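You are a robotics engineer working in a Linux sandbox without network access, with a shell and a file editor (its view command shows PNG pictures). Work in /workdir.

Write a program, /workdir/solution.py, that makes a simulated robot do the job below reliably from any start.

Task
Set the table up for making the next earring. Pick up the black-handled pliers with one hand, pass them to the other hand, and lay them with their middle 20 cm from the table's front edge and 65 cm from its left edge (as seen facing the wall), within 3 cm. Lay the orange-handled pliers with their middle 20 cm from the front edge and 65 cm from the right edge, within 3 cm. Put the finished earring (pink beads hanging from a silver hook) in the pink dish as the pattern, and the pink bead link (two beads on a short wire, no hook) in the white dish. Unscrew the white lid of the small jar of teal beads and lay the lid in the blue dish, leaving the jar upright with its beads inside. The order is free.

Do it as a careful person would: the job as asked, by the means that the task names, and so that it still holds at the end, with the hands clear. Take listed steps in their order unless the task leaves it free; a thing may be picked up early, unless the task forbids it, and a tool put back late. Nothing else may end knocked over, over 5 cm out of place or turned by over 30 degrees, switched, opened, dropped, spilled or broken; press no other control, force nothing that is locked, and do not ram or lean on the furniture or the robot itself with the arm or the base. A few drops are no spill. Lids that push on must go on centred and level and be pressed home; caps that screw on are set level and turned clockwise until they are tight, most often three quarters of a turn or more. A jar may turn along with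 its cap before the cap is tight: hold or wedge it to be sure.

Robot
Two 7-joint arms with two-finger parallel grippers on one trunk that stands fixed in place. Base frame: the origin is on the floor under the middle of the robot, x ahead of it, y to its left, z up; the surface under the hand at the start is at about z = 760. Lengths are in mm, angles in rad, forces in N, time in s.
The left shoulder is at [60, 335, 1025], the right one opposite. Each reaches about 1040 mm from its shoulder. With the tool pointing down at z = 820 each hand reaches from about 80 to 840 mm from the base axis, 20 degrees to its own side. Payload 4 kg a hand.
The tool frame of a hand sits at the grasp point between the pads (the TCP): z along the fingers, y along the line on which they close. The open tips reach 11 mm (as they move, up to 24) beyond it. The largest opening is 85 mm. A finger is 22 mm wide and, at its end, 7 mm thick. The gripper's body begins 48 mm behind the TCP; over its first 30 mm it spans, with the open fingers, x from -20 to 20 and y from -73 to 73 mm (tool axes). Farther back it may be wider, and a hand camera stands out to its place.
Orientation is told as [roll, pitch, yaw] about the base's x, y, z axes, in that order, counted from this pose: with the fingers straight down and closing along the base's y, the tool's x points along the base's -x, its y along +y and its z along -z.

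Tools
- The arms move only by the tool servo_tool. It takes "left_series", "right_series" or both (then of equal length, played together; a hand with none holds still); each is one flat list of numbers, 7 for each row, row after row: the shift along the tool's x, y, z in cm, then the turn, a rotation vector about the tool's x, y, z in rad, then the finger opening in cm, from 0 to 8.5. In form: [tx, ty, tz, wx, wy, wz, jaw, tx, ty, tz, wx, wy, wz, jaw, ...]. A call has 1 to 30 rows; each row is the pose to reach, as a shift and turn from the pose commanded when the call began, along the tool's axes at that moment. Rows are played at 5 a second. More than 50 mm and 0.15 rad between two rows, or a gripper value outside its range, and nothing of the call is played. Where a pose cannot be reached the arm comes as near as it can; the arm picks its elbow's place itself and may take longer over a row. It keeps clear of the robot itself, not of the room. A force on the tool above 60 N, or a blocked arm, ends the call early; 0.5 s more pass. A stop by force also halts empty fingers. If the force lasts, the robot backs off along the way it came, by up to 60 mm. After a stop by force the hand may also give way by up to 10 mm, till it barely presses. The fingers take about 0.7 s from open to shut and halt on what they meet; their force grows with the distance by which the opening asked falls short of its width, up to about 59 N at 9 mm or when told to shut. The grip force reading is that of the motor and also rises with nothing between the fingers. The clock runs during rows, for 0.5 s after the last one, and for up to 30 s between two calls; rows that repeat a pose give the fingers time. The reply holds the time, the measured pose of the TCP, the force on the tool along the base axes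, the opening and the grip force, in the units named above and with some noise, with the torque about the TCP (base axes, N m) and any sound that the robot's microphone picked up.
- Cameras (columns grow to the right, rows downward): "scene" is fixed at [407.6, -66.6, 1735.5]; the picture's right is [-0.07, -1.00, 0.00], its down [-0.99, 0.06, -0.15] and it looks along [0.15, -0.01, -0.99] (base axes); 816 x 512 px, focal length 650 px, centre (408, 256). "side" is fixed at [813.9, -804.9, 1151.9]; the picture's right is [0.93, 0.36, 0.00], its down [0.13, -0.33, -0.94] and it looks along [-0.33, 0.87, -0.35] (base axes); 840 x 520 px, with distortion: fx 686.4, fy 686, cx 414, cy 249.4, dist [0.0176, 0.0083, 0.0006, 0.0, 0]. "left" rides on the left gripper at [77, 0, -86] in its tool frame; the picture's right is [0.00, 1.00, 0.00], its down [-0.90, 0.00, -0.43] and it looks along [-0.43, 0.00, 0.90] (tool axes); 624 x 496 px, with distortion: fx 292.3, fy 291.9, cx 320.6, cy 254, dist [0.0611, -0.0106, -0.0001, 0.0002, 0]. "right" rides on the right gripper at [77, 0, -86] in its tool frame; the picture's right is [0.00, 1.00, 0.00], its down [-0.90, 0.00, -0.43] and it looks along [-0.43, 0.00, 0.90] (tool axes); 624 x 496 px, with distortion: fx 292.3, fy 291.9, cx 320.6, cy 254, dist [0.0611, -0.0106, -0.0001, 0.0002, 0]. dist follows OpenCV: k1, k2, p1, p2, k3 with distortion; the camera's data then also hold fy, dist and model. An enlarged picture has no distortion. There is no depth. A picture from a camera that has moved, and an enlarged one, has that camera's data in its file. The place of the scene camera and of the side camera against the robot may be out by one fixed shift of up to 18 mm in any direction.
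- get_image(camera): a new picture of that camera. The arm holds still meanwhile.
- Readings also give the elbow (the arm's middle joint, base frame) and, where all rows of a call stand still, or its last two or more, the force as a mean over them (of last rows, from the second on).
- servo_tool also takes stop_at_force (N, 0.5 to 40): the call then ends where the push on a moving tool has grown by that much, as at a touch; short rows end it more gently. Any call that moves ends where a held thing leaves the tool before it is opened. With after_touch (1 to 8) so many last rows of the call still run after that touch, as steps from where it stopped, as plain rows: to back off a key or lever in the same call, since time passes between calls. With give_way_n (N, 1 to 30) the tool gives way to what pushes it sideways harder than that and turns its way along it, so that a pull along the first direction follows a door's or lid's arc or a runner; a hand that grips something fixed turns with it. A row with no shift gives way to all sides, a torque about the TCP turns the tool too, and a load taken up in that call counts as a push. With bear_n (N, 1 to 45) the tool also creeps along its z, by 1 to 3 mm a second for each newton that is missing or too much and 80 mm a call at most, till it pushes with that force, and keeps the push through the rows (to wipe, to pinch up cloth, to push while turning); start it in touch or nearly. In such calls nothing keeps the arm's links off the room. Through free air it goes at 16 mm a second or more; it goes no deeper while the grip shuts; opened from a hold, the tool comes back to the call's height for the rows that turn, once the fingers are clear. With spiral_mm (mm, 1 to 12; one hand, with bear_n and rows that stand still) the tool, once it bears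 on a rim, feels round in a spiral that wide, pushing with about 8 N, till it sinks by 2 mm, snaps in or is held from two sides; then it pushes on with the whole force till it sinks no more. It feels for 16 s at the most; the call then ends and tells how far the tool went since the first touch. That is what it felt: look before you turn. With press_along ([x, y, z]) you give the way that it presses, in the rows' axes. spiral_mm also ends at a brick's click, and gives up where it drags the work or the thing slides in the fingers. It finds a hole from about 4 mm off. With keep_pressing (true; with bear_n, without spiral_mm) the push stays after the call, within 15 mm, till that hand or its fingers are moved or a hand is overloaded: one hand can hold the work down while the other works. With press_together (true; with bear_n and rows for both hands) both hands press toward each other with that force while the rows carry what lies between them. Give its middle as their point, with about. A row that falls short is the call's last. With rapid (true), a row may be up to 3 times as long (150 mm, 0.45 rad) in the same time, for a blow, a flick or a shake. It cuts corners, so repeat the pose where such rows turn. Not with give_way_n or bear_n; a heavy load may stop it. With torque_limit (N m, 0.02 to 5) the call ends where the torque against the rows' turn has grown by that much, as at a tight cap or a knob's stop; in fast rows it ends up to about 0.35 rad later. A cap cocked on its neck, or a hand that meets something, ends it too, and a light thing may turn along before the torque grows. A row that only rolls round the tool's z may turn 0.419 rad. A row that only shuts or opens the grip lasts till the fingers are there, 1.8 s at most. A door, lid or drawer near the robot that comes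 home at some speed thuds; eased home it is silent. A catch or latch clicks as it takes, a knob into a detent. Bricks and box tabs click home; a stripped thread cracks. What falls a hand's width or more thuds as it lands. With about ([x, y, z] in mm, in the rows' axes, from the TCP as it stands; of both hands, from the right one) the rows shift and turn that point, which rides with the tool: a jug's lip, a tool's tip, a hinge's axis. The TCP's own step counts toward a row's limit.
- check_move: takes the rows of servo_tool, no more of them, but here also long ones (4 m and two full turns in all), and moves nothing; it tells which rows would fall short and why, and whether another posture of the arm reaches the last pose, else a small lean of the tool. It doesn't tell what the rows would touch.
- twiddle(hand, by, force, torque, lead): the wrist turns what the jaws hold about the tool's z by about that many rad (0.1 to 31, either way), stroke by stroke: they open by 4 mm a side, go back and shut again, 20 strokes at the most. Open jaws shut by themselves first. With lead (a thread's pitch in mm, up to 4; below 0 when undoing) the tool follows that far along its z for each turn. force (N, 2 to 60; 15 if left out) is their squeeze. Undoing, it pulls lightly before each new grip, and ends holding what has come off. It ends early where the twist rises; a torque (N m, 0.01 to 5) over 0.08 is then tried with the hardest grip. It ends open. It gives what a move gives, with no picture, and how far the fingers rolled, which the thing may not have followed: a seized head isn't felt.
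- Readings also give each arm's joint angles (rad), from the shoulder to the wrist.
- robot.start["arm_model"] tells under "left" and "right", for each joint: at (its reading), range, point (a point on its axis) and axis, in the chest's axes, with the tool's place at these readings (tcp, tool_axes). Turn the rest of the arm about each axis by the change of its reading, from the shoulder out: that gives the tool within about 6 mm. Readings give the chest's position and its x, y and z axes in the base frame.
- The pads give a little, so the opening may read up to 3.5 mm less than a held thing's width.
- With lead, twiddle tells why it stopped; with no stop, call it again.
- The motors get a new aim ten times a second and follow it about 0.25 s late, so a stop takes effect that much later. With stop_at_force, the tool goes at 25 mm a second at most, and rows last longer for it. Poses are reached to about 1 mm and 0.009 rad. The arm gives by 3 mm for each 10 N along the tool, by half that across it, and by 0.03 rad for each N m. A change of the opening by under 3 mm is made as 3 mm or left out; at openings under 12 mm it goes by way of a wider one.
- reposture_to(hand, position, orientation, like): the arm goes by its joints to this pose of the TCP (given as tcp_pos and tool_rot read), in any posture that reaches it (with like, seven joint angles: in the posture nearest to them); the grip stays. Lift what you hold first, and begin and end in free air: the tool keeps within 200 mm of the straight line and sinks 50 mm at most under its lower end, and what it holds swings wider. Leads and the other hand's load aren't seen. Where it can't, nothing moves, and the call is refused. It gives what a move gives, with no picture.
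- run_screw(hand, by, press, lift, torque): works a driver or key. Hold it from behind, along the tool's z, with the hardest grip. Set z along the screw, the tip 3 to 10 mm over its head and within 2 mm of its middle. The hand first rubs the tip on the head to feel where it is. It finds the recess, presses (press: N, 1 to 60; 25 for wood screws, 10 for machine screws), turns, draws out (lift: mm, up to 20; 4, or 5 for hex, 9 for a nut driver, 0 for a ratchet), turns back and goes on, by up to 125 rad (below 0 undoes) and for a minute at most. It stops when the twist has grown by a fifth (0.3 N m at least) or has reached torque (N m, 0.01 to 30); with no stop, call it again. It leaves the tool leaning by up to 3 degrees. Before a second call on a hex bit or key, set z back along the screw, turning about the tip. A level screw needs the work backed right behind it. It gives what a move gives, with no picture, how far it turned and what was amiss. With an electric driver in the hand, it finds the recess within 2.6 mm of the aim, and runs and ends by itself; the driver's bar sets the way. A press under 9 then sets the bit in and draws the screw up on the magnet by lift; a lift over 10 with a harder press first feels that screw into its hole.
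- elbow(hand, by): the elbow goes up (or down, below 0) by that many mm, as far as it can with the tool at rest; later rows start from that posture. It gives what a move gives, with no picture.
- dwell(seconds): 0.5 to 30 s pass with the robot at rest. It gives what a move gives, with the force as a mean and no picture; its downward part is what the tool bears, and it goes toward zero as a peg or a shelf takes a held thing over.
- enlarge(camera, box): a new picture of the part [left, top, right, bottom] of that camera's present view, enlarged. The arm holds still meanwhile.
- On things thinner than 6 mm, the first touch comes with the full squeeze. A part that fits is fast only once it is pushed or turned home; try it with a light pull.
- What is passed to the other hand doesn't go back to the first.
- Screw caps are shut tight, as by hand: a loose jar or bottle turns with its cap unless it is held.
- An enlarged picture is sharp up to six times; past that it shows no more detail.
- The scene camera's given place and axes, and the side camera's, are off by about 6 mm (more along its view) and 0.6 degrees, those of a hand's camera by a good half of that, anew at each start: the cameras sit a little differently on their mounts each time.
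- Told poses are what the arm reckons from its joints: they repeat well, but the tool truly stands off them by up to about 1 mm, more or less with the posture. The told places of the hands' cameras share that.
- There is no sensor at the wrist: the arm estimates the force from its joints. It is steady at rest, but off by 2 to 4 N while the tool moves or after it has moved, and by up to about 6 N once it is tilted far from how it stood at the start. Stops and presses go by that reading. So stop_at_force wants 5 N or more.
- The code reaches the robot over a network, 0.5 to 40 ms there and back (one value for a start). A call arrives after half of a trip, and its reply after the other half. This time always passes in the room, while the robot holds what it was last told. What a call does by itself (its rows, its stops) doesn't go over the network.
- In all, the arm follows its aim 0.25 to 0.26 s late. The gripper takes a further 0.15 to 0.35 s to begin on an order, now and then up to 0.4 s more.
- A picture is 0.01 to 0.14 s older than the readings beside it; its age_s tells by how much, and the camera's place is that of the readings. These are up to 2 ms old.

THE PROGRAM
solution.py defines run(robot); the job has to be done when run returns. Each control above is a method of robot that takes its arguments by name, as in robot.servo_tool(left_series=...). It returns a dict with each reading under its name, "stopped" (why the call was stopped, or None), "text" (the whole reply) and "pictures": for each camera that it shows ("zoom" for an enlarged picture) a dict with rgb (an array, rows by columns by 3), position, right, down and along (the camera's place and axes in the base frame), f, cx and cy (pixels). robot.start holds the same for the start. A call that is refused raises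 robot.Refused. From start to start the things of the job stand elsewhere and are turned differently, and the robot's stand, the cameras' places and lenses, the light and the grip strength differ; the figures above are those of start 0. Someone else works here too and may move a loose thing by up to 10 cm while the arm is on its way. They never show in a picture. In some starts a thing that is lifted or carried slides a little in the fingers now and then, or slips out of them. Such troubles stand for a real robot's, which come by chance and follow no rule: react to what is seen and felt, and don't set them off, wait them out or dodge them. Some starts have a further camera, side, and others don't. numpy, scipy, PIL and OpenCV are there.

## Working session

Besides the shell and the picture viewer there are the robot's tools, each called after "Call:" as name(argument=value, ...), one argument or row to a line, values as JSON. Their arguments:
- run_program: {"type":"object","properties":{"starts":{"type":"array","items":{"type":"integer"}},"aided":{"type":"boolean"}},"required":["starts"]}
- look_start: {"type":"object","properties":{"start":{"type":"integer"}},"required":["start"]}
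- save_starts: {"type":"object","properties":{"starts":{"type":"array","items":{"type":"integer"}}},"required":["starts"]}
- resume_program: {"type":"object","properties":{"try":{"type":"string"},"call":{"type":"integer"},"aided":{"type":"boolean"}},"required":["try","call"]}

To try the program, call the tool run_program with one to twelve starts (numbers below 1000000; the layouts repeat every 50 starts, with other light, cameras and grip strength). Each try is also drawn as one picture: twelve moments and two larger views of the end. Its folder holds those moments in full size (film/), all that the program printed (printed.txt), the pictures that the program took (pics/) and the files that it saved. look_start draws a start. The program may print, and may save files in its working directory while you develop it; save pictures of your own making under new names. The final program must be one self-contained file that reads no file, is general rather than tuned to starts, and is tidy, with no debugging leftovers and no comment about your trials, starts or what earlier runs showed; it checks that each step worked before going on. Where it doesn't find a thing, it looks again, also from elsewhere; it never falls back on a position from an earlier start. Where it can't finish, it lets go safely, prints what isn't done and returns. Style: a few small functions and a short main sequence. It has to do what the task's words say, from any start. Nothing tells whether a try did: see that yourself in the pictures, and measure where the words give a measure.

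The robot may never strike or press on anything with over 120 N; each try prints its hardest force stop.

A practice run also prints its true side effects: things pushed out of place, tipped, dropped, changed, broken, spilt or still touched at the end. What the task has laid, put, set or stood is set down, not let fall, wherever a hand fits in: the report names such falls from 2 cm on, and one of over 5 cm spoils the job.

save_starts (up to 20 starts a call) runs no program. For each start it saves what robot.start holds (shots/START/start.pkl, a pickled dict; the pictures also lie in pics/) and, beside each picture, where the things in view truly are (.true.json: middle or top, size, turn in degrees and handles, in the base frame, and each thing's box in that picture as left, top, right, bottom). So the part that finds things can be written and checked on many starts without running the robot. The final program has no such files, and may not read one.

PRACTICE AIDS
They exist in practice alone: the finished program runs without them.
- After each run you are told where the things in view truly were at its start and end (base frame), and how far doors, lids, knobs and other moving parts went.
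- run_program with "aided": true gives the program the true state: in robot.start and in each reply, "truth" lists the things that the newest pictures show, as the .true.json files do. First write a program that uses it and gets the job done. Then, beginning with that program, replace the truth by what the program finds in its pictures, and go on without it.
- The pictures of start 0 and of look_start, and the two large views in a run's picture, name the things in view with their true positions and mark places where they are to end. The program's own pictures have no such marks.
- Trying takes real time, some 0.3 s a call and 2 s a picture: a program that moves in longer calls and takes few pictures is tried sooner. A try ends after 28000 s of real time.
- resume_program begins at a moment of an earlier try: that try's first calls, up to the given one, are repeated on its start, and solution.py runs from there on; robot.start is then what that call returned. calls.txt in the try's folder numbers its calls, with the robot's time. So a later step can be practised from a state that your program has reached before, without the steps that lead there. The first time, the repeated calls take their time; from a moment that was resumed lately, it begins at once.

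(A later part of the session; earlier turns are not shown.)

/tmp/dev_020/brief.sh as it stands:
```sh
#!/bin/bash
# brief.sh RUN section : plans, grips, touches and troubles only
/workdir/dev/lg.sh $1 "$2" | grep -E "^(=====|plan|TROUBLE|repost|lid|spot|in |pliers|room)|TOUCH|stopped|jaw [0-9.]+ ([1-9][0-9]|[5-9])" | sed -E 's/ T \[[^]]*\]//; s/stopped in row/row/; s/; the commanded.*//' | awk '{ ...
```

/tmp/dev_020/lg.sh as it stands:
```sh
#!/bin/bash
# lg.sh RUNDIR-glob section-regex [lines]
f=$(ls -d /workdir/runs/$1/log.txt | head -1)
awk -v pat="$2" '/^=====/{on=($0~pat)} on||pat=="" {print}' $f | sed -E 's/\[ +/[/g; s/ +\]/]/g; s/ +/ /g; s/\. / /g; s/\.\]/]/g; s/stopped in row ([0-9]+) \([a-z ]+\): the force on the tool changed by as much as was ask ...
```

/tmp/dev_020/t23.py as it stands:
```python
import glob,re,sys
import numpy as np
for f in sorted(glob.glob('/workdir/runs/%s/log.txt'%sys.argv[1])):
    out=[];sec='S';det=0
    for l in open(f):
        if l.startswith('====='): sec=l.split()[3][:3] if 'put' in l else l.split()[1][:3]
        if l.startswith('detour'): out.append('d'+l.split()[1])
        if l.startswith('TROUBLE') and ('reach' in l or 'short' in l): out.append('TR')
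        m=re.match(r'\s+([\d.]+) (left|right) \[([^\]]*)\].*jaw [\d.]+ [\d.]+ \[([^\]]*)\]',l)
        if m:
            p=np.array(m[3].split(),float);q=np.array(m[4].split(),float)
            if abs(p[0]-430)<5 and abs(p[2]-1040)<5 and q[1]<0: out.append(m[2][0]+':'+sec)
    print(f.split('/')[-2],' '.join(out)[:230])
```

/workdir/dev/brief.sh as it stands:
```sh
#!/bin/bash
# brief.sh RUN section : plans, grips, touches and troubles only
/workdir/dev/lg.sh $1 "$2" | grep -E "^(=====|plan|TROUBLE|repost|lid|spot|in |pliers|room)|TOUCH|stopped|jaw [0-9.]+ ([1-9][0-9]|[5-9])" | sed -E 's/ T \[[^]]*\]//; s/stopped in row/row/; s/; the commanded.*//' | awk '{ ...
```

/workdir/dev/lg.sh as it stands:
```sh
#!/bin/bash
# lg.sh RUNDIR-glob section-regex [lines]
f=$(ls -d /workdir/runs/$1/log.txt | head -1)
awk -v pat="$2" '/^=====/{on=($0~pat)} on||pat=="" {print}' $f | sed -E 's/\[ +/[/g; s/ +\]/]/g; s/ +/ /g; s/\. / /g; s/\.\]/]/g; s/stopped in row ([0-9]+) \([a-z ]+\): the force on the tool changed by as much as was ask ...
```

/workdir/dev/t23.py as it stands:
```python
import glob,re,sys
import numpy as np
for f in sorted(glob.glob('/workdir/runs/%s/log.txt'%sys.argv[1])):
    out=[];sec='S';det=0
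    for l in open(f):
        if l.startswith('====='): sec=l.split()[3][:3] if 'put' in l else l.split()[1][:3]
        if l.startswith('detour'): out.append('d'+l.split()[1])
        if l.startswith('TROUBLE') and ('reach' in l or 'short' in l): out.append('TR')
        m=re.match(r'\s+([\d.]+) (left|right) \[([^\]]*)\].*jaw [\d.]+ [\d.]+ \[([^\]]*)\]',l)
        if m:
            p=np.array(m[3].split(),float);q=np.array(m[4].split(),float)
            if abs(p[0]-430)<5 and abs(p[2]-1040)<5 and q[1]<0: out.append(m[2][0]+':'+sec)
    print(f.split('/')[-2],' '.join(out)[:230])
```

Call:
run_program(
  starts=[120,262,919,528,1176,1203,1257,1318,1372,1429,1485,1538],
)

```text
start 120: the program ran to its end; ended at 411 s after 295 calls; force stops 0; side effects: none; picture: runs/022_start120/film.png
truly, at the start (base frame, mm): flat-nose pliers middle [739.0, 36.0, 765.0], turned -90.0 degrees; work table top [650.0, 100.0, 760.0], turned -90.0 degrees; round-nose pliers middle [615.0, 27.0, 766.0], turned -90.0 degrees; bead earring middle [753.0, 129.0, 761.0], turned 129.0 degrees; sorting dish middle [556.0, -224.0, 772.0], turned 9.0 degrees; bead link middle [694.0, 196.0, 763.0], turned 114.0 degrees; sorting dish middle [396.0, -144.0, 772.0], turned -104.0 degrees; teal bead jar middle [480.0, -140.0, 789.0], turned -90.0 degrees; sorting dish middle [518.0, -12.0, 772.0], turned 102.0 degrees; jar lid middle [480.0, -140.0, 815.0], turned -90.0 degrees; brass bangle middle [620.0, -320.0, 762.0], turned -90.0 degrees; steel bangle middle [650.0, -235.0, 762.0], turned -90.0 degrees; sponge middle [580.0, -430.0, 776.0]; ear hook middle [605.0, 176.0, 761.0], turned -29.0 degrees; gift box lid middle [770.0, -260.0, 781.0], turned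 -90.0 degrees; round-nose pliers handle middle [589.0, 23.0, 766.0], turned to -0.0 degrees (shut 0.0, open 15.0)
truly, at the end (base frame, mm): flat-nose pliers middle [452.0, 210.0, 765.0], turned 81.0 degrees; work table top [650.0, 100.0, 760.0], turned -90.0 degrees; round-nose pliers middle [446.0, -4.0, 766.0], turned -99.0 degrees; bead earring middle [546.0, -223.0, 765.0], turned 143.0 degrees; sorting dish middle [556.0, -224.0, 772.0], turned 9.0 degrees; bead link middle [395.0, -144.0, 767.0], turned 58.0 degrees; sorting dish middle [396.0, -144.0, 772.0], turned -104.0 degrees; teal bead jar middle [478.0, -138.0, 789.0], turned -75.0 degrees; sorting dish middle [516.0, -13.0, 772.0], turned 102.0 degrees; kitchen scale tare button middle [524.0, 665.0, 779.0], slid to -0.0 (shut 0.0, open 2.0); water jug middle [630.0, -575.0, 832.0], turned -70.0 degrees; sponge middle [580.0, -430.0, 776.0]; kitchen scale middle [610.0, 720.0, 769.0], turned -90.0 degrees; brass bangle middle [620.0, -320.0, 762.0], turned -90.0 degrees; bead drop middle [557.0, -227.0, 767.0], turned to -124.8 degrees (shut -125.0, open 125.0); head pin middle [576.0, 313.0, 761.0], turned 169.0 degrees
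truly, parts that move: round-nose pliers handle turns from 0 (shut) to 15 (open) degrees: -0 at the start, -0 to -0 on the way, -0 at the end; kitchen scale tare button slides from 0 (shut) to 2 (open) mm: -0 at the start, -0 to -0 on the way, -0 at the end; flat-nose pliers handle turns from 0 (shut) to 24 (open) degrees: -0 at the start, -0 to 0.2 on the way, -0 at the end; bead drop turns from -125 (shut) to 125 (open) degrees: -101.7 at the start, -125 to -101.7 on the way, -124.8 at the end; pin end turns from 0 (shut) to 85 (open) degrees: -0 at the start, -0 to -0 on the way, -0 at the end; bottom left findings cabinet drawer slides from 0 (shut) to 117 (open) mm: 0 at the start, 0 to 0 on the way, 0 at the end

start 262: the program ran to its end; ended at 483 s after 367 calls; force stops 0; side effects: none; picture: runs/022_start262/film.png
truly, at the start (base frame, mm): flat-nose pliers middle [789.0, -14.0, 765.0], turned -90.0 degrees; work table top [700.0, 50.0, 760.0], turned -90.0 degrees; round-nose pliers middle [644.0, -42.0, 766.0], turned -90.0 degrees; sorting dish middle [760.0, -210.0, 772.0], turned -90.0 degrees; bead link middle [744.0, 146.0, 763.0], turned 114.0 degrees; sorting dish middle [473.0, -290.0, 772.0], turned 64.0 degrees; teal bead jar middle [530.0, -190.0, 789.0], turned -90.0 degrees; sorting dish middle [387.0, 133.0, 772.0], turned -70.0 degrees; jar lid middle [530.0, -190.0, 815.0], turned -90.0 degrees; brass bangle middle [670.0, -370.0, 762.0], turned -90.0 degrees; sponge middle [630.0, -480.0, 776.0]; steel bangle middle [700.0, -285.0, 762.0], turned -90.0 degrees; bead drop middle [594.0, 55.0, 763.0], turned to -101.7 degrees (shut -125.0, open 125.0); water jug middle [680.0, -625.0, 832.0], turned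 -70.0 degrees; gift box lid middle [820.0, -310.0, 781.0], turned -90.0 degrees; ear hook middle [671.0, 70.0, 761.0], turned 9.0 degrees
truly, at the end (base frame, mm): flat-nose pliers middle [497.0, 160.0, 765.0], turned 97.0 degrees; work table top [700.0, 50.0, 760.0], turned -90.0 degrees; round-nose pliers middle [506.0, -57.0, 766.0], turned -129.0 degrees; bead earring middle [752.0, -214.0, 765.0], turned 153.0 degrees; sorting dish middle [760.0, -210.0, 772.0], turned -91.0 degrees; bead link middle [473.0, -290.0, 767.0], turned 27.0 degrees; sorting dish middle [473.0, -290.0, 772.0], turned 64.0 degrees; teal bead jar middle [531.0, -192.0, 789.0], turned -81.0 degrees; sorting dish middle [387.0, 133.0, 772.0], turned -70.0 degrees; kitchen scale tare button middle [574.0, 615.0, 779.0], slid to -0.0 (shut 0.0, open 2.0); sponge middle [630.0, -480.0, 776.0]; water jug middle [680.0, -625.0, 832.0], turned -70.0 degrees; kitchen scale middle [660.0, 670.0, 769.0], turned -90.0 degrees; brass bangle middle [670.0, -370.0, 762.0], turned -90.0 degrees; steel bangle middle [700.0, -285.0, 762.0], turned -90.0 degrees
truly, parts that move: bead drop turns from -125 (shut) to 125 (open) degrees: -101.7 at the start, -125 to -100.7 on the way, -124.1 at the end; kitchen scale tare button slides from 0 (shut) to 2 (open) mm: -0 at the start, -0 to -0 on the way, -0 at the end; round-nose pliers handle turns from 0 (shut) to 15 (open) degrees: -0 at the start, -0 to -0 on the way, -0 at the end; cleaner time key slides from 0 (shut) to 2 (open) mm: -0 at the start, -0 to -0 on the way, -0 at the end; cleaner start key slides from 0 (shut) to 2 (open) mm: -0 at the start, -0 to -0 on the way, -0 at the end; flat-nose pliers handle turns from 0 (shut) to 24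 (open) degrees: -0 at the start, -0 to -0 on the way, -0 at the end; pin end turns from 0 (shut) to 85 (open) degrees: 0 at the start, 0 to 0 on the way, 0 at the end
trouble: the fingers closed on nothing
trouble: the fingers closed on nothing

start 919: the program ran to its end; ended at 445 s after 356 calls; force stops 0; side effects: none; picture: runs/022_start919/film.png
truly, at the start (base frame, mm): flat-nose pliers middle [739.0, 36.0, 765.0], turned -90.0 degrees; work table top [650.0, 100.0, 760.0], turned -90.0 degrees; round-nose pliers middle [570.0, -17.0, 766.0], turned -90.0 degrees; sorting dish middle [889.0, -283.0, 772.0], turned -7.0 degrees; bead link middle [694.0, 196.0, 763.0], turned 114.0 degrees; sorting dish middle [600.0, -150.0, 772.0], turned -90.0 degrees; teal bead jar middle [480.0, -140.0, 789.0], turned -90.0 degrees; sorting dish middle [469.0, 191.0, 772.0], turned 95.0 degrees; jar lid middle [480.0, -140.0, 815.0], turned -90.0 degrees; ear hook middle [593.0, 255.0, 761.0], turned -35.0 degrees; head pin middle [568.0, 314.0, 761.0], turned 160.0 degrees; head pin middle [572.0, 314.0, 761.0], turned 164.0 degrees; ear hook middle [605.0, 176.0, 761.0], turned -29.0 degrees; head pin middle [576.0, 313.0, 761.0], turned 169.0 degrees; head pin middle [581.0, 313.0, 761.0], turned 174.0 degrees; head pin middle [585.0, 316.0, 761.0], turned 178.0 degrees
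truly, at the end (base frame, mm): flat-nose pliers middle [437.0, 192.0, 765.0], turned -117.0 degrees; work table top [650.0, 100.0, 760.0], turned -90.0 degrees; round-nose pliers middle [458.0, -2.0, 766.0], turned -73.0 degrees; sorting dish middle [889.0, -283.0, 772.0], turned -7.0 degrees; bead link middle [603.0, -149.0, 767.0], turned -111.0 degrees; sorting dish middle [600.0, -150.0, 772.0], turned -90.0 degrees; teal bead jar middle [477.0, -137.0, 789.0], turned -90.0 degrees; sorting dish middle [486.0, 154.0, 772.0], turned 101.0 degrees; kitchen scale tare button middle [524.0, 665.0, 779.0], slid to -0.0 (shut 0.0, open 2.0); water jug middle [630.0, -575.0, 832.0], turned -70.0 degrees; sponge middle [580.0, -430.0, 776.0]; kitchen scale middle [610.0, 720.0, 769.0], turned -90.0 degrees; brass bangle middle [620.0, -320.0, 762.0], turned -90.0 degrees; head pin middle [568.0, 314.0, 761.0], turned 160.0 degrees; head pin middle [572.0, 314.0, 761.0], turned 164.0 degrees; head pin middle [576.0, 313.0, 761.0], turned 169.0 degrees
truly, parts that move: round-nose pliers handle turns from 0 (shut) to 15 (open) degrees: -0 at the start, -0 to -0 on the way, -0 at the end; kitchen scale tare button slides from 0 (shut) to 2 (open) mm: -0 at the start, -0 to -0 on the way, -0 at the end; cleaner start key slides from 0 (shut) to 2 (open) mm: -0 at the start, -0 to -0 on the way, -0 at the end; flat-nose pliers handle turns from 0 (shut) to 24 (open) degrees: -0 at the start, -0 to -0 on the way, -0 at the end; bead drop turns from -125 (shut) to 125 (open) degrees: -101.7 at the start, -125 to -101.7 on the way, -122.7 at the end; cleaner time key slides from 0 (shut) to 2 (open) mm: -0 at the start, -0 to -0 on the way, -0 at the end; cleaner lid turns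 from 0 (shut) to 100 (open) degrees: -0 at the start, -0 to -0 on the way, -0 at the end; pin end turns from 0 (shut) to 85 (open) degrees: -0 at the start, -0 to -0 on the way, -0 at the end
trouble: there is no room to lay it like this

start 528: the program ran to its end; ended at 461 s after 336 calls; force stops 0; side effects: none; picture: runs/022_start528/film.png
truly, at the start (base frame, mm): flat-nose pliers middle [739.0, 36.0, 765.0], turned -90.0 degrees; work table top [650.0, 100.0, 760.0], turned -90.0 degrees; round-nose pliers middle [551.0, 30.0, 766.0], turned -90.0 degrees; bead earring middle [520.0, 287.0, 761.0], turned 109.0 degrees; sorting dish middle [698.0, -376.0, 772.0], turned -94.0 degrees; bead link middle [694.0, 196.0, 763.0], turned 114.0 degrees; sorting dish middle [638.0, -25.0, 772.0], turned -1.0 degrees; teal bead jar middle [480.0, -140.0, 789.0], turned -90.0 degrees; sorting dish middle [291.0, 140.0, 772.0], turned 157.0 degrees; jar lid middle [480.0, -140.0, 815.0], turned -90.0 degrees; bead drop middle [531.0, 278.0, 763.0], turned to -101.7 degrees (shut -125.0, open 125.0); ear hook middle [593.0, 255.0, 761.0], turned -35.0 degrees; head pin middle [568.0, 314.0, 761.0], turned 160.0 degrees; head pin middle [572.0, 314.0, 761.0], turned 164.0 degrees; head pin middle [576.0, 313.0, 761.0], turned 169.0 degrees; brass bangle middle [620.0, -320.0, 762.0], turned -90.0 degrees
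truly, at the end (base frame, mm): flat-nose pliers middle [446.0, 207.0, 765.0], turned 130.0 degrees; work table top [650.0, 100.0, 760.0], turned -90.0 degrees; round-nose pliers middle [447.0, 2.0, 766.0], turned 81.0 degrees; bead earring middle [703.0, -370.0, 765.0], turned 10.0 degrees; sorting dish middle [698.0, -376.0, 772.0], turned -94.0 degrees; bead link middle [634.0, -26.0, 767.0], turned 58.0 degrees; sorting dish middle [638.0, -25.0, 772.0], turned -1.0 degrees; teal bead jar middle [482.0, -140.0, 789.0], turned -78.0 degrees; sorting dish middle [292.0, 139.0, 772.0], turned 157.0 degrees; kitchen scale tare button middle [524.0, 665.0, 779.0], slid to -0.0 (shut 0.0, open 2.0); water jug middle [630.0, -575.0, 832.0], turned -70.0 degrees; sponge middle [580.0, -430.0, 776.0]; kitchen scale middle [610.0, 720.0, 769.0], turned -90.0 degrees; brass bangle middle [620.0, -320.0, 762.0], turned -90.0 degrees; bead drop middle [693.0, -376.0, 767.0], turned to -124.4 degrees (shut -125.0, open 125.0); head pin middle [568.0, 314.0, 761.0], turned 160.0 degrees
truly, parts that move: bead drop turns from -125 (shut) to 125 (open) degrees: -101.7 at the start, -125 to -101.7 on the way, -124.4 at the end; kitchen scale tare button slides from 0 (shut) to 2 (open) mm: -0 at the start, -0 to -0 on the way, -0 at the end; round-nose pliers handle turns from 0 (shut) to 15 (open) degrees: -0 at the start, -0 to -0 on the way, -0 at the end; pin end turns from 0 (shut) to 85 (open) degrees: -0 at the start, -0 to -0 on the way, -0 at the end; pin end turns from 0 (shut) to 85 (open) degrees: -0 at the start, -0 to -0 on the way, -0 at the end; pin end turns from 0 (shut) to 85 (open) degrees: -0 at the start, -0 to -0 on the way, -0 at the end; pin end turns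 from 0 (shut) to 85 (open) degrees: -0 at the start, -0 to -0 on the way, -0 at the end; pin end turns from 0 (shut) to 85 (open) degrees: -0 at the start, -0 to -0 on the way, -0 at the end
trouble: the fingers closed on nothing
trouble: something is in the way

start 1176: the program ran to its end; ended at 376 s after 298 calls; force stops 0; side effects: none; picture: runs/022_start1176/film.png
truly, at the start (base frame, mm): flat-nose pliers middle [839.0, 36.0, 765.0], turned -90.0 degrees; work table top [750.0, 100.0, 760.0], turned -90.0 degrees; round-nose pliers middle [719.0, 23.0, 766.0], turned -90.0 degrees; sorting dish middle [810.0, -160.0, 772.0], turned -90.0 degrees; bead link middle [794.0, 196.0, 763.0], turned 114.0 degrees; sorting dish middle [700.0, -109.0, 772.0], turned 85.0 degrees; teal bead jar middle [580.0, -140.0, 789.0], turned -90.0 degrees; sorting dish middle [579.0, 0.0, 772.0], turned -141.0 degrees; jar lid middle [580.0, -140.0, 815.0], turned -90.0 degrees; ear hook middle [705.0, 176.0, 761.0], turned -29.0 degrees; round-nose pliers handle middle [693.0, 19.0, 766.0], turned to -0.0 degrees (shut 0.0, open 15.0); ear hook middle [721.0, 119.0, 761.0], turned 9.0 degrees; ear hook middle [693.0, 255.0, 761.0], turned -35.0 degrees; ear hook middle [721.0, 150.0, 761.0], turned -5.0 degrees; ear hook middle [720.0, 145.0, 761.0], turned -92.0 degrees; ear hook middle [720.0, 119.0, 761.0], turned -166.0 degrees
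truly, at the end (base frame, mm): flat-nose pliers middle [557.0, 212.0, 765.0], turned 64.0 degrees; work table top [750.0, 100.0, 760.0], turned -90.0 degrees; round-nose pliers middle [547.0, -1.0, 766.0], turned -70.0 degrees; sorting dish middle [810.0, -160.0, 772.0], turned -90.0 degrees; bead link middle [697.0, -110.0, 767.0], turned 40.0 degrees; sorting dish middle [700.0, -109.0, 772.0], turned 85.0 degrees; teal bead jar middle [580.0, -143.0, 789.0], turned -91.0 degrees; sorting dish middle [598.0, 31.0, 772.0], turned -139.0 degrees; sponge middle [680.0, -430.0, 776.0]; water jug middle [730.0, -575.0, 832.0], turned -70.0 degrees; brass bangle middle [720.0, -320.0, 762.0], turned -90.0 degrees; head pin middle [668.0, 314.0, 761.0], turned 160.0 degrees
truly, parts that move: round-nose pliers handle turns from 0 (shut) to 15 (open) degrees: -0 at the start, -0 to -0 on the way, -0 at the end; kitchen scale tare button slides from 0 (shut) to 2 (open) mm: -0 at the start, -0 to -0 on the way, -0 at the end; cleaner start key slides from 0 (shut) to 2 (open) mm: -0 at the start, -0 to -0 on the way, -0 at the end; cleaner time key slides from 0 (shut) to 2 (open) mm: -0 at the start, -0 to -0 on the way, -0 at the end; pin end turns from 0 (shut) to 85 (open) degrees: -0 at the start, -0 to -0 on the way, 0 at the end; bead drop turns from -125 (shut) to 125 (open) degrees: -101.7 at the start, -125 to -101.7 on the way, -123.3 at the end; flat-nose pliers handle turns from 0 (shut) to 24 (open) degrees: -0 at the start, -0 to -0 on the way, -0 at the end

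start 1203: the program ran to its end; ended at 459 s after 339 calls; force stops 0; side effects: none; picture: runs/022_start1203/film.png
truly, at the start (base frame, mm): flat-nose pliers middle [789.0, -14.0, 765.0], turned -90.0 degrees; work table top [700.0, 50.0, 760.0], turned -90.0 degrees; round-nose pliers middle [652.0, -70.0, 766.0], turned -90.0 degrees; bead earring middle [583.0, 226.0, 761.0], turned -166.0 degrees; sorting dish middle [760.0, -210.0, 772.0], turned -90.0 degrees; bead link middle [744.0, 146.0, 763.0], turned 114.0 degrees; sorting dish middle [422.0, -257.0, 772.0], turned -1.0 degrees; teal bead jar middle [530.0, -190.0, 789.0], turned -90.0 degrees; sorting dish middle [405.0, -56.0, 772.0], turned -177.0 degrees; jar lid middle [530.0, -190.0, 815.0], turned -90.0 degrees; bead drop middle [593.0, 236.0, 763.0], turned to -101.7 degrees (shut -125.0, open 125.0); ear hook middle [655.0, 126.0, 761.0], turned -29.0 degrees; ear hook middle [643.0, 205.0, 761.0], turned -35.0 degrees; ear hook middle [671.0, 100.0, 761.0], turned -5.0 degrees; ear hook middle [670.0, 69.0, 761.0], turned -166.0 degrees; ear hook middle [683.0, 187.0, 761.0], turned -151.0 degrees
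truly, at the end (base frame, mm): flat-nose pliers middle [504.0, 161.0, 765.0], turned 66.0 degrees; work table top [700.0, 50.0, 760.0], turned -90.0 degrees; round-nose pliers middle [509.0, -48.0, 766.0], turned -74.0 degrees; bead earring middle [747.0, -211.0, 765.0], turned 140.0 degrees; sorting dish middle [760.0, -210.0, 772.0], turned -90.0 degrees; bead link middle [420.0, -260.0, 767.0], turned 43.0 degrees; sorting dish middle [422.0, -257.0, 772.0], turned -1.0 degrees; teal bead jar middle [530.0, -184.0, 789.0], turned -90.0 degrees; sorting dish middle [407.0, -57.0, 772.0], turned -176.0 degrees; sponge middle [630.0, -480.0, 776.0]; water jug middle [680.0, -625.0, 832.0], turned -70.0 degrees; brass bangle middle [670.0, -370.0, 762.0], turned -90.0 degrees; steel bangle middle [700.0, -285.0, 762.0], turned -90.0 degrees
truly, parts that move: bead drop turns from -125 (shut) to 125 (open) degrees: -101.7 at the start, -125 to -101.7 on the way, -122.7 at the end; round-nose pliers handle turns from 0 (shut) to 15 (open) degrees: -0 at the start, -0 to -0 on the way, -0 at the end; kitchen scale tare button slides from 0 (shut) to 2 (open) mm: -0 at the start, -0 to -0 on the way, -0 at the end; cleaner start key slides from 0 (shut) to 2 (open) mm: -0 at the start, -0 to -0 on the way, -0 at the end; pin end turns from 0 (shut) to 85 (open) degrees: -0 at the start, -0 to -0 on the way, -0 at the end; pin end turns from 0 (shut) to 85 (open) degrees: -0 at the start, -0 to -0 on the way, -0 at the end; pin end turns from 0 (shut) to 85 (open) degrees: -0 at the start, -0 to -0 on the way, -0 at the end; pin end turns from 0 (shut) to 85 (open) degrees: -0 at the start, -0 to -0 on the way, -0 at the end
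trouble: a pose is out of reach

start 1257: the program ran to its end; ended at 554 s after 501 calls; force stops 0; side effects: none; picture: runs/022_start1257/film.png
truly, at the start (base frame, mm): flat-nose pliers middle [739.0, 86.0, 765.0], turned -90.0 degrees; work table top [650.0, 150.0, 760.0], turned -90.0 degrees; round-nose pliers middle [662.0, 32.0, 766.0], turned -90.0 degrees; bead earring middle [910.0, 265.0, 761.0], turned -48.0 degrees; sorting dish middle [710.0, -110.0, 772.0], turned -90.0 degrees; bead link middle [694.0, 246.0, 763.0], turned 114.0 degrees; sorting dish middle [438.0, -184.0, 772.0], turned 7.0 degrees; teal bead jar middle [480.0, -90.0, 789.0], turned -90.0 degrees; sorting dish middle [453.0, 181.0, 772.0], turned -7.0 degrees; jar lid middle [480.0, -90.0, 815.0], turned -90.0 degrees; ear hook middle [605.0, 226.0, 761.0], turned -29.0 degrees; steel bangle middle [650.0, -185.0, 762.0], turned -90.0 degrees; ear hook middle [593.0, 305.0, 761.0], turned -35.0 degrees; brass bangle middle [620.0, -270.0, 762.0], turned -90.0 degrees; round-nose pliers handle middle [636.0, 28.0, 766.0], turned to -0.0 degrees (shut 0.0, open 15.0); ear hook middle [633.0, 287.0, 761.0], turned -151.0 degrees
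truly, at the end (base frame, mm): flat-nose pliers middle [429.0, 254.0, 765.0], turned -144.0 degrees; work table top [650.0, 150.0, 760.0], turned -90.0 degrees; round-nose pliers middle [457.0, 52.0, 766.0], turned -73.0 degrees; bead earring middle [704.0, -111.0, 765.0], turned -146.0 degrees; sorting dish middle [710.0, -110.0, 772.0], turned -90.0 degrees; bead link middle [438.0, -184.0, 767.0], turned 46.0 degrees; sorting dish middle [438.0, -184.0, 772.0], turned 7.0 degrees; teal bead jar middle [479.0, -93.0, 789.0], turned -91.0 degrees; sorting dish middle [453.0, 180.0, 772.0], turned -7.0 degrees; water jug middle [630.0, -525.0, 832.0], turned -70.0 degrees; sponge middle [580.0, -380.0, 776.0]; head pin middle [568.0, 364.0, 761.0], turned 160.0 degrees; head pin middle [572.0, 364.0, 761.0], turned 164.0 degrees; head pin middle [576.0, 363.0, 761.0], turned 169.0 degrees; head pin middle [581.0, 363.0, 761.0], turned 174.0 degrees; head pin middle [585.0, 366.0, 761.0], turned 178.0 degrees
truly, parts that move: round-nose pliers handle turns from 0 (shut) to 15 (open) degrees: -0 at the start, -0 to -0 on the way, -0 at the end; kitchen scale tare button slides from 0 (shut) to 2 (open) mm: -0 at the start, -0 to -0 on the way, -0 at the end; cleaner start key slides from 0 (shut) to 2 (open) mm: -0 at the start, -0 to -0 on the way, -0 at the end; cleaner time key slides from 0 (shut) to 2 (open) mm: -0 at the start, -0 to -0 on the way, -0 at the end; bead drop turns from -125 (shut) to 125 (open) degrees: -101.7 at the start, -101.7 to 29.1 on the way, -0.5 at the end; flat-nose pliers handle turns from 0 (shut) to 24 (open) degrees: -0 at the start, -0 to -0 on the way, -0 at the end; pin end turns from 0 (shut) to 85 (open) degrees: 0 at the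 start, 0 to 0 on the way, 0 at the end; pin end turns from 0 (shut) to 85 (open) degrees: 0 at the start, 0 to 0 on the way, 0 at the end
trouble: the fingers closed on nothing
trouble: stopped in row 1 (left hand): the held thing left the tool; 
trouble: the fingers closed on nothing

start 1318: the program ran to its end; ended at 378 s after 289 calls; force stops 0; side effects: none; picture: runs/022_start1318/film.png
truly, at the start (base frame, mm): flat-nose pliers middle [839.0, 36.0, 765.0], turned -90.0 degrees; work table top [750.0, 100.0, 760.0], turned -90.0 degrees; round-nose pliers middle [717.0, -7.0, 766.0], turned -90.0 degrees; bead earring middle [667.0, 25.0, 761.0], turned -135.0 degrees; sorting dish middle [810.0, -160.0, 772.0], turned -90.0 degrees; bead link middle [794.0, 196.0, 763.0], turned 114.0 degrees; sorting dish middle [618.0, -236.0, 772.0], turned -146.0 degrees; teal bead jar middle [580.0, -140.0, 789.0], turned -90.0 degrees; sorting dish middle [401.0, 25.0, 772.0], turned 80.0 degrees; jar lid middle [580.0, -140.0, 815.0], turned -90.0 degrees; ear hook middle [693.0, 255.0, 761.0], turned -35.0 degrees; ear hook middle [705.0, 176.0, 761.0], turned -29.0 degrees; bead drop middle [671.0, 39.0, 763.0], turned to -101.7 degrees (shut -125.0, open 125.0); round-nose pliers handle middle [691.0, -11.0, 766.0], turned to -0.0 degrees (shut 0.0, open 15.0); sponge middle [680.0, -430.0, 776.0]; brass bangle middle [720.0, -320.0, 762.0], turned -90.0 degrees
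truly, at the end (base frame, mm): flat-nose pliers middle [553.0, 211.0, 765.0], turned 67.0 degrees; work table top [750.0, 100.0, 760.0], turned -90.0 degrees; round-nose pliers middle [558.0, 0.0, 766.0], turned -104.0 degrees; sorting dish middle [810.0, -160.0, 772.0], turned -90.0 degrees; bead link middle [620.0, -232.0, 767.0], turned 40.0 degrees; sorting dish middle [618.0, -236.0, 772.0], turned -146.0 degrees; teal bead jar middle [580.0, -140.0, 789.0], turned -75.0 degrees; sorting dish middle [402.0, 26.0, 772.0], turned 80.0 degrees; kitchen scale tare button middle [624.0, 665.0, 779.0], slid to -0.0 (shut 0.0, open 2.0); sponge middle [680.0, -430.0, 776.0]; water jug middle [730.0, -575.0, 832.0], turned -70.0 degrees; kitchen scale middle [710.0, 720.0, 769.0], turned -90.0 degrees; brass bangle middle [720.0, -320.0, 762.0], turned -90.0 degrees
truly, parts that move: bead drop turns from -125 (shut) to 125 (open) degrees: -101.7 at the start, -101.7 to -2.7 on the way, -2.7 at the end; round-nose pliers handle turns from 0 (shut) to 15 (open) degrees: -0 at the start, -0 to -0 on the way, -0 at the end; kitchen scale tare button slides from 0 (shut) to 2 (open) mm: -0 at the start, -0 to -0 on the way, -0 at the end; cleaner start key slides from 0 (shut) to 2 (open) mm: -0 at the start, -0 to -0 on the way, -0 at the end; flat-nose pliers handle turns from 0 (shut) to 24 (open) degrees: -0 at the start, -0 to -0 on the way, -0 at the end; pin end turns from 0 (shut) to 85 (open) degrees: -0 at the start, -0 to -0 on the way, 0 at the end

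start 1372: the program ran to its end; ended at 382 s after 297 calls; force stops 0; side effects: none; picture: runs/022_start1372/film.png
truly, at the start (base frame, mm): flat-nose pliers middle [789.0, 36.0, 765.0], turned -90.0 degrees; work table top [700.0, 100.0, 760.0], turned -90.0 degrees; round-nose pliers middle [689.0, 27.0, 766.0], turned -90.0 degrees; sorting dish middle [760.0, -160.0, 772.0], turned -90.0 degrees; bead link middle [744.0, 196.0, 763.0], turned 114.0 degrees; sorting dish middle [650.0, -150.0, 772.0], turned -90.0 degrees; teal bead jar middle [530.0, -140.0, 789.0], turned -90.0 degrees; sorting dish middle [467.0, 196.0, 772.0], turned -113.0 degrees; jar lid middle [530.0, -140.0, 815.0], turned -90.0 degrees; brass bangle middle [670.0, -320.0, 762.0], turned -90.0 degrees; sponge middle [630.0, -430.0, 776.0]; steel bangle middle [700.0, -235.0, 762.0], turned -90.0 degrees; ear hook middle [670.0, 119.0, 761.0], turned -166.0 degrees; round-nose pliers handle middle [663.0, 23.0, 766.0], turned to -0.0 degrees (shut 0.0, open 15.0); bead drop middle [726.0, 158.0, 763.0], turned to -101.7 degrees (shut -125.0, open 125.0); water jug middle [680.0, -575.0, 832.0], turned -70.0 degrees
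truly, at the end (base frame, mm): flat-nose pliers middle [497.0, 215.0, 765.0], turned 126.0 degrees; work table top [700.0, 100.0, 760.0], turned -90.0 degrees; round-nose pliers middle [506.0, 2.0, 766.0], turned -84.0 degrees; sorting dish middle [760.0, -160.0, 772.0], turned -90.0 degrees; bead link middle [652.0, -151.0, 767.0], turned 33.0 degrees; sorting dish middle [650.0, -150.0, 772.0], turned -90.0 degrees; teal bead jar middle [529.0, -138.0, 789.0], turned -90.0 degrees; sorting dish middle [426.0, 181.0, 772.0], turned -119.0 degrees; kitchen scale tare button middle [574.0, 665.0, 779.0], slid to -0.0 (shut 0.0, open 2.0); sponge middle [630.0, -430.0, 776.0]; water jug middle [680.0, -575.0, 832.0], turned -70.0 degrees; kitchen scale middle [660.0, 720.0, 769.0], turned -90.0 degrees; brass bangle middle [670.0, -320.0, 762.0], turned -90.0 degrees
truly, parts that move: round-nose pliers handle turns from 0 (shut) to 15 (open) degrees: -0 at the start, -0 to -0 on the way, -0 at the end; bead drop turns from -125 (shut) to 125 (open) degrees: -101.7 at the start, -125 to -101.7 on the way, -125 at the end; kitchen scale tare button slides from 0 (shut) to 2 (open) mm: -0 at the start, -0 to -0 on the way, -0 at the end; cleaner start key slides from 0 (shut) to 2 (open) mm: -0 at the start, -0 to -0 on the way, -0 at the end; flat-nose pliers handle turns from 0 (shut) to 24 (open) degrees: -0 at the start, -0 to -0 on the way, -0 at the end; pin end turns from 0 (shut) to 85 (open) degrees: -0 at the start, -0 to -0 on the way, 0 at the end; hook eye turns from 0 (shut) to 70 (open) degrees: -0 at the start, -0 to -0 on the way, -0 at the end

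start 1429: the program ran to its end; ended at 688 s after 629 calls; force stops 0; side effects: none; picture: runs/022_start1429/film.png
truly, at the start (base frame, mm): flat-nose pliers middle [739.0, -14.0, 765.0], turned -90.0 degrees; work table top [650.0, 50.0, 760.0], turned -90.0 degrees; round-nose pliers middle [556.0, -68.0, 766.0], turned -90.0 degrees; sorting dish middle [710.0, -210.0, 772.0], turned -90.0 degrees; bead link middle [694.0, 146.0, 763.0], turned 114.0 degrees; sorting dish middle [629.0, -110.0, 772.0], turned -177.0 degrees; teal bead jar middle [480.0, -190.0, 789.0], turned -90.0 degrees; sorting dish middle [443.0, 86.0, 772.0], turned -136.0 degrees; jar lid middle [480.0, -190.0, 815.0], turned -90.0 degrees; round-nose pliers handle middle [530.0, -72.0, 766.0], turned to -0.0 degrees (shut 0.0, open 15.0); steel bangle middle [650.0, -285.0, 762.0], turned -90.0 degrees; brass bangle middle [620.0, -370.0, 762.0], turned -90.0 degrees; ear hook middle [605.0, 126.0, 761.0], turned -29.0 degrees; sponge middle [580.0, -480.0, 776.0]; ear hook middle [621.0, 100.0, 761.0], turned -5.0 degrees; ear hook middle [633.0, 187.0, 761.0], turned -151.0 degrees
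truly, at the end (base frame, mm): flat-nose pliers middle [457.0, 171.0, 765.0], turned 96.0 degrees; work table top [650.0, 50.0, 760.0], turned -90.0 degrees; round-nose pliers middle [457.0, -51.0, 766.0], turned -85.0 degrees; sorting dish middle [710.0, -210.0, 772.0], turned -90.0 degrees; bead link middle [633.0, -110.0, 767.0], turned -130.0 degrees; sorting dish middle [629.0, -110.0, 772.0], turned -177.0 degrees; teal bead jar middle [479.0, -187.0, 789.0], turned -90.0 degrees; sorting dish middle [443.0, 75.0, 772.0], turned -133.0 degrees; kitchen scale tare button middle [524.0, 615.0, 779.0], slid to -0.0 (shut 0.0, open 2.0); sponge middle [580.0, -480.0, 776.0]; water jug middle [630.0, -625.0, 832.0], turned -70.0 degrees; kitchen scale middle [610.0, 670.0, 769.0], turned -90.0 degrees; brass bangle middle [620.0, -370.0, 762.0], turned -90.0 degrees; steel bangle middle [650.0, -285.0, 762.0], turned -90.0 degrees; teardrop pendant mould middle [750.0, 580.0, 764.0], turned -90.0 degrees; cleaner time key middle [786.0, -444.0, 802.0], slid to -0.0 (shut 0.0, open 2.0)
truly, parts that move: round-nose pliers handle turns from 0 (shut) to 15 (open) degrees: -0 at the start, -0 to -0 on the way, -0 at the end; kitchen scale tare button slides from 0 (shut) to 2 (open) mm: -0 at the start, -0 to -0 on the way, -0 at the end; cleaner start key slides from 0 (shut) to 2 (open) mm: -0 at the start, -0 to -0 on the way, -0 at the end; flat-nose pliers handle turns from 0 (shut) to 24 (open) degrees: -0 at the start, -0 to -0 on the way, -0 at the end; bead drop turns from -125 (shut) to 125 (open) degrees: -101.7 at the start, -101.7 to -95.8 on the way, -95.8 at the end; pin end turns from 0 (shut) to 85 (open) degrees: -0 at the start, -0 to -0 on the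 way, -0 at the end; pin end turns from 0 (shut) to 85 (open) degrees: 0 at the start, 0 to 0 on the way, 0 at the end; pin end turns from 0 (shut) to 85 (open) degrees: 0 at the start, 0 to 0 on the way, 0 at the end
trouble: stopped in row 4 (left hand): the held thing left the tool; 
trouble: the earring was not found
trouble: the earring was not found
trouble: the earring was not found
trouble: the earring was not found
trouble: the earring was not found
trouble: the earring was not found
trouble: stopped in row 4 (right hand): the held thing left the tool;
trouble: the earring was not found
trouble: the earring was not found
trouble: the earring was not found
trouble: the earring was not found
trouble: the earring was not found
trouble: the earring was not found
trouble: the earring was not found
Not done: put the earring in the pink dish

start 1485: the program ran to its end; ended at 378 s after 303 calls; force stops 0; side effects: none; picture: runs/022_start1485/film.png
truly, at the start (base frame, mm): flat-nose pliers middle [839.0, 36.0, 765.0], turned -90.0 degrees; work table top [750.0, 100.0, 760.0], turned -90.0 degrees; round-nose pliers middle [750.0, 4.0, 766.0], turned -90.0 degrees; bead earring middle [638.0, -8.0, 761.0], turned 177.0 degrees; sorting dish middle [810.0, -160.0, 772.0], turned -90.0 degrees; bead link middle [794.0, 196.0, 763.0], turned 114.0 degrees; sorting dish middle [679.0, -134.0, 772.0], turned -63.0 degrees; teal bead jar middle [580.0, -140.0, 789.0], turned -90.0 degrees; sorting dish middle [570.0, -17.0, 772.0], turned -86.0 degrees; jar lid middle [580.0, -140.0, 815.0], turned -90.0 degrees; ear hook middle [693.0, 255.0, 761.0], turned -35.0 degrees; bead drop middle [651.0, -2.0, 763.0], turned to -101.7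 degrees (shut -125.0, open 125.0); head pin middle [689.0, 313.0, 761.0], turned -178.0 degrees; round-nose pliers handle middle [724.0, 0.0, 766.0], turned to -0.0 degrees (shut 0.0, open 15.0); flat-nose pliers handle middle [834.0, 75.0, 764.0], turned to -0.0 degrees (shut 0.0, open 24.0); heart charm middle [860.0, 9.0, 770.0], turned -172.0 degrees
truly, at the end (base frame, mm): flat-nose pliers middle [553.0, 208.0, 765.0], turned 66.0 degrees; work table top [750.0, 100.0, 760.0], turned -90.0 degrees; round-nose pliers middle [551.0, -5.0, 766.0], turned -130.0 degrees; sorting dish middle [810.0, -160.0, 772.0], turned -90.0 degrees; bead link middle [679.0, -138.0, 767.0], turned 67.0 degrees; sorting dish middle [679.0, -134.0, 772.0], turned -63.0 degrees; teal bead jar middle [581.0, -137.0, 789.0], turned -90.0 degrees; sorting dish middle [594.0, -46.0, 772.0], turned -86.0 degrees; kitchen scale tare button middle [624.0, 665.0, 779.0], slid to -0.0 (shut 0.0, open 2.0); sponge middle [680.0, -430.0, 776.0]; water jug middle [730.0, -575.0, 832.0], turned -70.0 degrees; kitchen scale middle [710.0, 720.0, 769.0], turned -90.0 degrees; brass bangle middle [720.0, -320.0, 762.0], turned -90.0 degrees
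truly, parts that move: bead drop turns from -125 (shut) to 125 (open) degrees: -101.7 at the start, -125 to -98.2 on the way, -124.7 at the end; round-nose pliers handle turns from 0 (shut) to 15 (open) degrees: -0 at the start, -0 to -0 on the way, -0 at the end; flat-nose pliers handle turns from 0 (shut) to 24 (open) degrees: -0 at the start, -0 to -0 on the way, -0 at the end; kitchen scale tare button slides from 0 (shut) to 2 (open) mm: -0 at the start, -0 to -0 on the way, -0 at the end; cleaner start key slides from 0 (shut) to 2 (open) mm: -0 at the start, -0 to -0 on the way, -0 at the end; pin end turns from 0 (shut) to 85 (open) degrees: 0 at the start, 0 to 0 on the way, 0 at the end

start 1538: the program ran to its end; ended at 394 s after 290 calls; force stops 0; side effects: none; picture: runs/022_start1538/film.png
truly, at the start (base frame, mm): flat-nose pliers middle [739.0, 36.0, 765.0], turned -90.0 degrees; work table top [650.0, 100.0, 760.0], turned -90.0 degrees; round-nose pliers middle [563.0, 29.0, 766.0], turned -90.0 degrees; bead earring middle [614.0, 45.0, 761.0], turned -135.0 degrees; sorting dish middle [710.0, -160.0, 772.0], turned -90.0 degrees; bead link middle [694.0, 196.0, 763.0], turned 114.0 degrees; sorting dish middle [458.0, -284.0, 772.0], turned -93.0 degrees; teal bead jar middle [480.0, -140.0, 789.0], turned -90.0 degrees; sorting dish middle [391.0, -35.0, 772.0], turned 49.0 degrees; jar lid middle [480.0, -140.0, 815.0], turned -90.0 degrees; ear hook middle [605.0, 176.0, 761.0], turned -29.0 degrees; ear hook middle [621.0, 150.0, 761.0], turned -5.0 degrees; ear hook middle [620.0, 145.0, 761.0], turned -92.0 degrees; ear hook middle [621.0, 119.0, 761.0], turned 9.0 degrees; ear hook middle [620.0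, 119.0, 761.0], turned -166.0 degrees; ear hook middle [593.0, 255.0, 761.0], turned -35.0 degrees
truly, at the end (base frame, mm): flat-nose pliers middle [447.0, 211.0, 765.0], turned 79.0 degrees; work table top [650.0, 100.0, 760.0], turned -90.0 degrees; round-nose pliers middle [444.0, -4.0, 766.0], turned 121.0 degrees; sorting dish middle [710.0, -160.0, 772.0], turned -90.0 degrees; bead link middle [457.0, -283.0, 767.0], turned 46.0 degrees; sorting dish middle [458.0, -284.0, 772.0], turned -93.0 degrees; teal bead jar middle [479.0, -136.0, 789.0], turned -75.0 degrees; sorting dish middle [392.0, -35.0, 772.0], turned 49.0 degrees; water jug middle [630.0, -575.0, 832.0], turned -70.0 degrees; sponge middle [580.0, -430.0, 776.0]; brass bangle middle [620.0, -320.0, 762.0], turned -90.0 degrees; steel bangle middle [650.0, -235.0, 762.0], turned -90.0 degrees; cleaner start key middle [786.0, -466.0, 802.0], slid to -0.0 (shut 0.0, open 2.0); cleaner time key middle [786.0, -394.0, 802.0], slid to -0.0 (shut 0.0, open 2.0); ear hook middle [593.0, 255.0, 761.0], turned -35.0 degrees
truly, parts that move: round-nose pliers handle turns from 0 (shut) to 15 (open) degrees: -0 at the start, -0 to -0 on the way, -0 at the end; kitchen scale tare button slides from 0 (shut) to 2 (open) mm: -0 at the start, -0 to -0 on the way, -0 at the end; cleaner start key slides from 0 (shut) to 2 (open) mm: -0 at the start, -0 to -0 on the way, -0 at the end; cleaner time key slides from 0 (shut) to 2 (open) mm: -0 at the start, -0 to -0 on the way, -0 at the end; pin end turns from 0 (shut) to 85 (open) degrees: -0 at the start, -0 to -0 on the way, -0 at the end; bead drop turns from -125 (shut) to 125 (open) degrees: -101.7 at the start, -125 to -100.7 on the way, -124.4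 at the end; hook eye turns from 0 (shut) to 70 (open) degrees: -0 at the start, -0 to -0 on the way, -0 at the end; flat-nose pliers handle turns from 0 (shut) to 24 (open) degrees: -0 at the start, -0 to -0 on the way, -0 at the end
```

```bash
cd /workdir/dev; python t23.py "022*"; grep -h unwound ../runs/022*/log.txt | sed -E 's/ +/ /g' | cut -c1-200; C=170 ./brief.sh 022_start1429 "earring" | head -50
```

```text
022_start1176 l:uns
022_start120 r:pas l:uns
022_start1203 r:pas l:uns d1 d2 TR
022_start1257 l:uns l:uns d1
022_start1318 l:uns d1
022_start1372 d1 l:uns
022_start1429 d1 d1 l:uns
022_start1485 l:uns
022_start1538 l:uns
022_start262 d1
022_start528 r:pas l:uns
022_start919 d1
unwound 328.8 [ 0.56 0.14 1.08 1.89 -2.77 -0.37 2.19] [ 0.59 0.14 1.1 1.89 0.36 0.37 -0.94] None
unwound 226.9 [ 0.78 0.05 0.92 1.95 -2.69 -0.39 1.84] [ 0.83 0.04 0.98 1.95 0.42 0.38 -1.26] None
unwound 268.8 [-1.23 0.96 -1.87 1.79 -1.64 -0.73 1.27] [-1.25 0.92 -1.83 1.78 1.45 0.67 -1.85] None
unwound 225.0 [ 0.66 1.29 2.5 1.93 1.79 -0.68 -2.64] [ 0.7 1.26 2.46 1.93 -1.31 0.62 0.49] None
unwound 264.6 [-1.34 0.66 -1.58 1.79 -1.88 -0.53 1.41] [-1.35 0.62 -1.54 1.78 1.18 0.48 -1.67] None
unwound 497.5 [-1.24 0.96 -1.88 1.78 -1.66 -0.72 1.29] [-1.26 0.92 -1.83 1.77 1.43 0.66 -1.82] None
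unwound 236.4 [-0.37 0.13 -0. 1.84 -2.75 -0.31 2.11] [-0.34 0.13 0.04 1.84 0.38 0.3 -1.02] None
unwound 354.3 [ 0.14 0.12 0.58 1.87 -2.83 -0.39 2.2 ] [ 0.15 0.12 0.6 1.87 0.28 0.38 -0.9 ] None
unwound 550.2 [ 0.2 0.12 0.65 1.88 -2.84 -0.37 2.21] [ 0.24 0.12 0.7 1.88 0.26 0.37 -0.88] None
unwound 245.6 [-0.72 0.18 -0.41 1.81 -2.62 -0.35 2. ] [-0.66 0.17 -0.33 1.81 0.44 0.33 -1.07] None
unwound 251.1 [-1.2 1.06 -1.97 1.8 -1.58 -0.75 1.25] [-1.22 1.02 -1.93 1.79 1.52 0.69 -1.88] None
unwound 277.4 [ 0.68 1.27 2.48 1.94 1.8 -0.65 -2.63] [ 0.72 1.24 2.45 1.94 -1.3 0.59 0.49] None
unwound 319.5 [ 0.25 0.13 0.71 1.87 -2.86 -0.38 2.24] [ 0.27 0.13 0.74 1.86 0.25 0.38 -0.87] None
===== put the earring in the pink dish
spot earring [([823.4, 85.8], 9, 0.99)]
plan 1.71 left [-4.9 -0.5 0] [0.25 0.45 5.7 16.5] [823.4 85.8] 9
spot earring [([824.2, 85.8], 9, 0.96)]
plan 1.68 left [-4.9 -0.5 0] [0.25 0.45 5.7 16.5] [824.2 85.8] 9
 46.1 left [818.2 84.4 786.4] [-0.6 0.1 5.5] [24 26 0] F [-0.5 1.3 1.2] jaw 16.8 0.1 [0.63 1.05 -1.09] TOUCH 17 
 48.7 left [818.3 84.1 786.5] [-0.1 -0.1 0.1] [24 26 0] F [-0.1 1 0] jaw 5.6 57.1 [0.63 1.05 -1.09] 
plan 0.62 left [-4.9 -0.5 0] [0.25 0.55 5.7 16.5] [723.7 -209.5] -60
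 51.5 left [753 4.2 871.8] [108.1 131.9 -1.2] [-2 28 -0] F [-0.2 0.4 0.1] jaw 2.0 0.2 [0.66 0.82 -0.85] row 4 (left hand): the held thing left the tool; the co
TROUBLE row 4 (left hand): the held thing left the tool
spot earring []
TROUBLE the earring was not found
spot earring []
TROUBLE the earring was not found
spot earring []
TROUBLE the earring was not found
===== put the earring in the pink dish
TROUBLE the earring was not found
```

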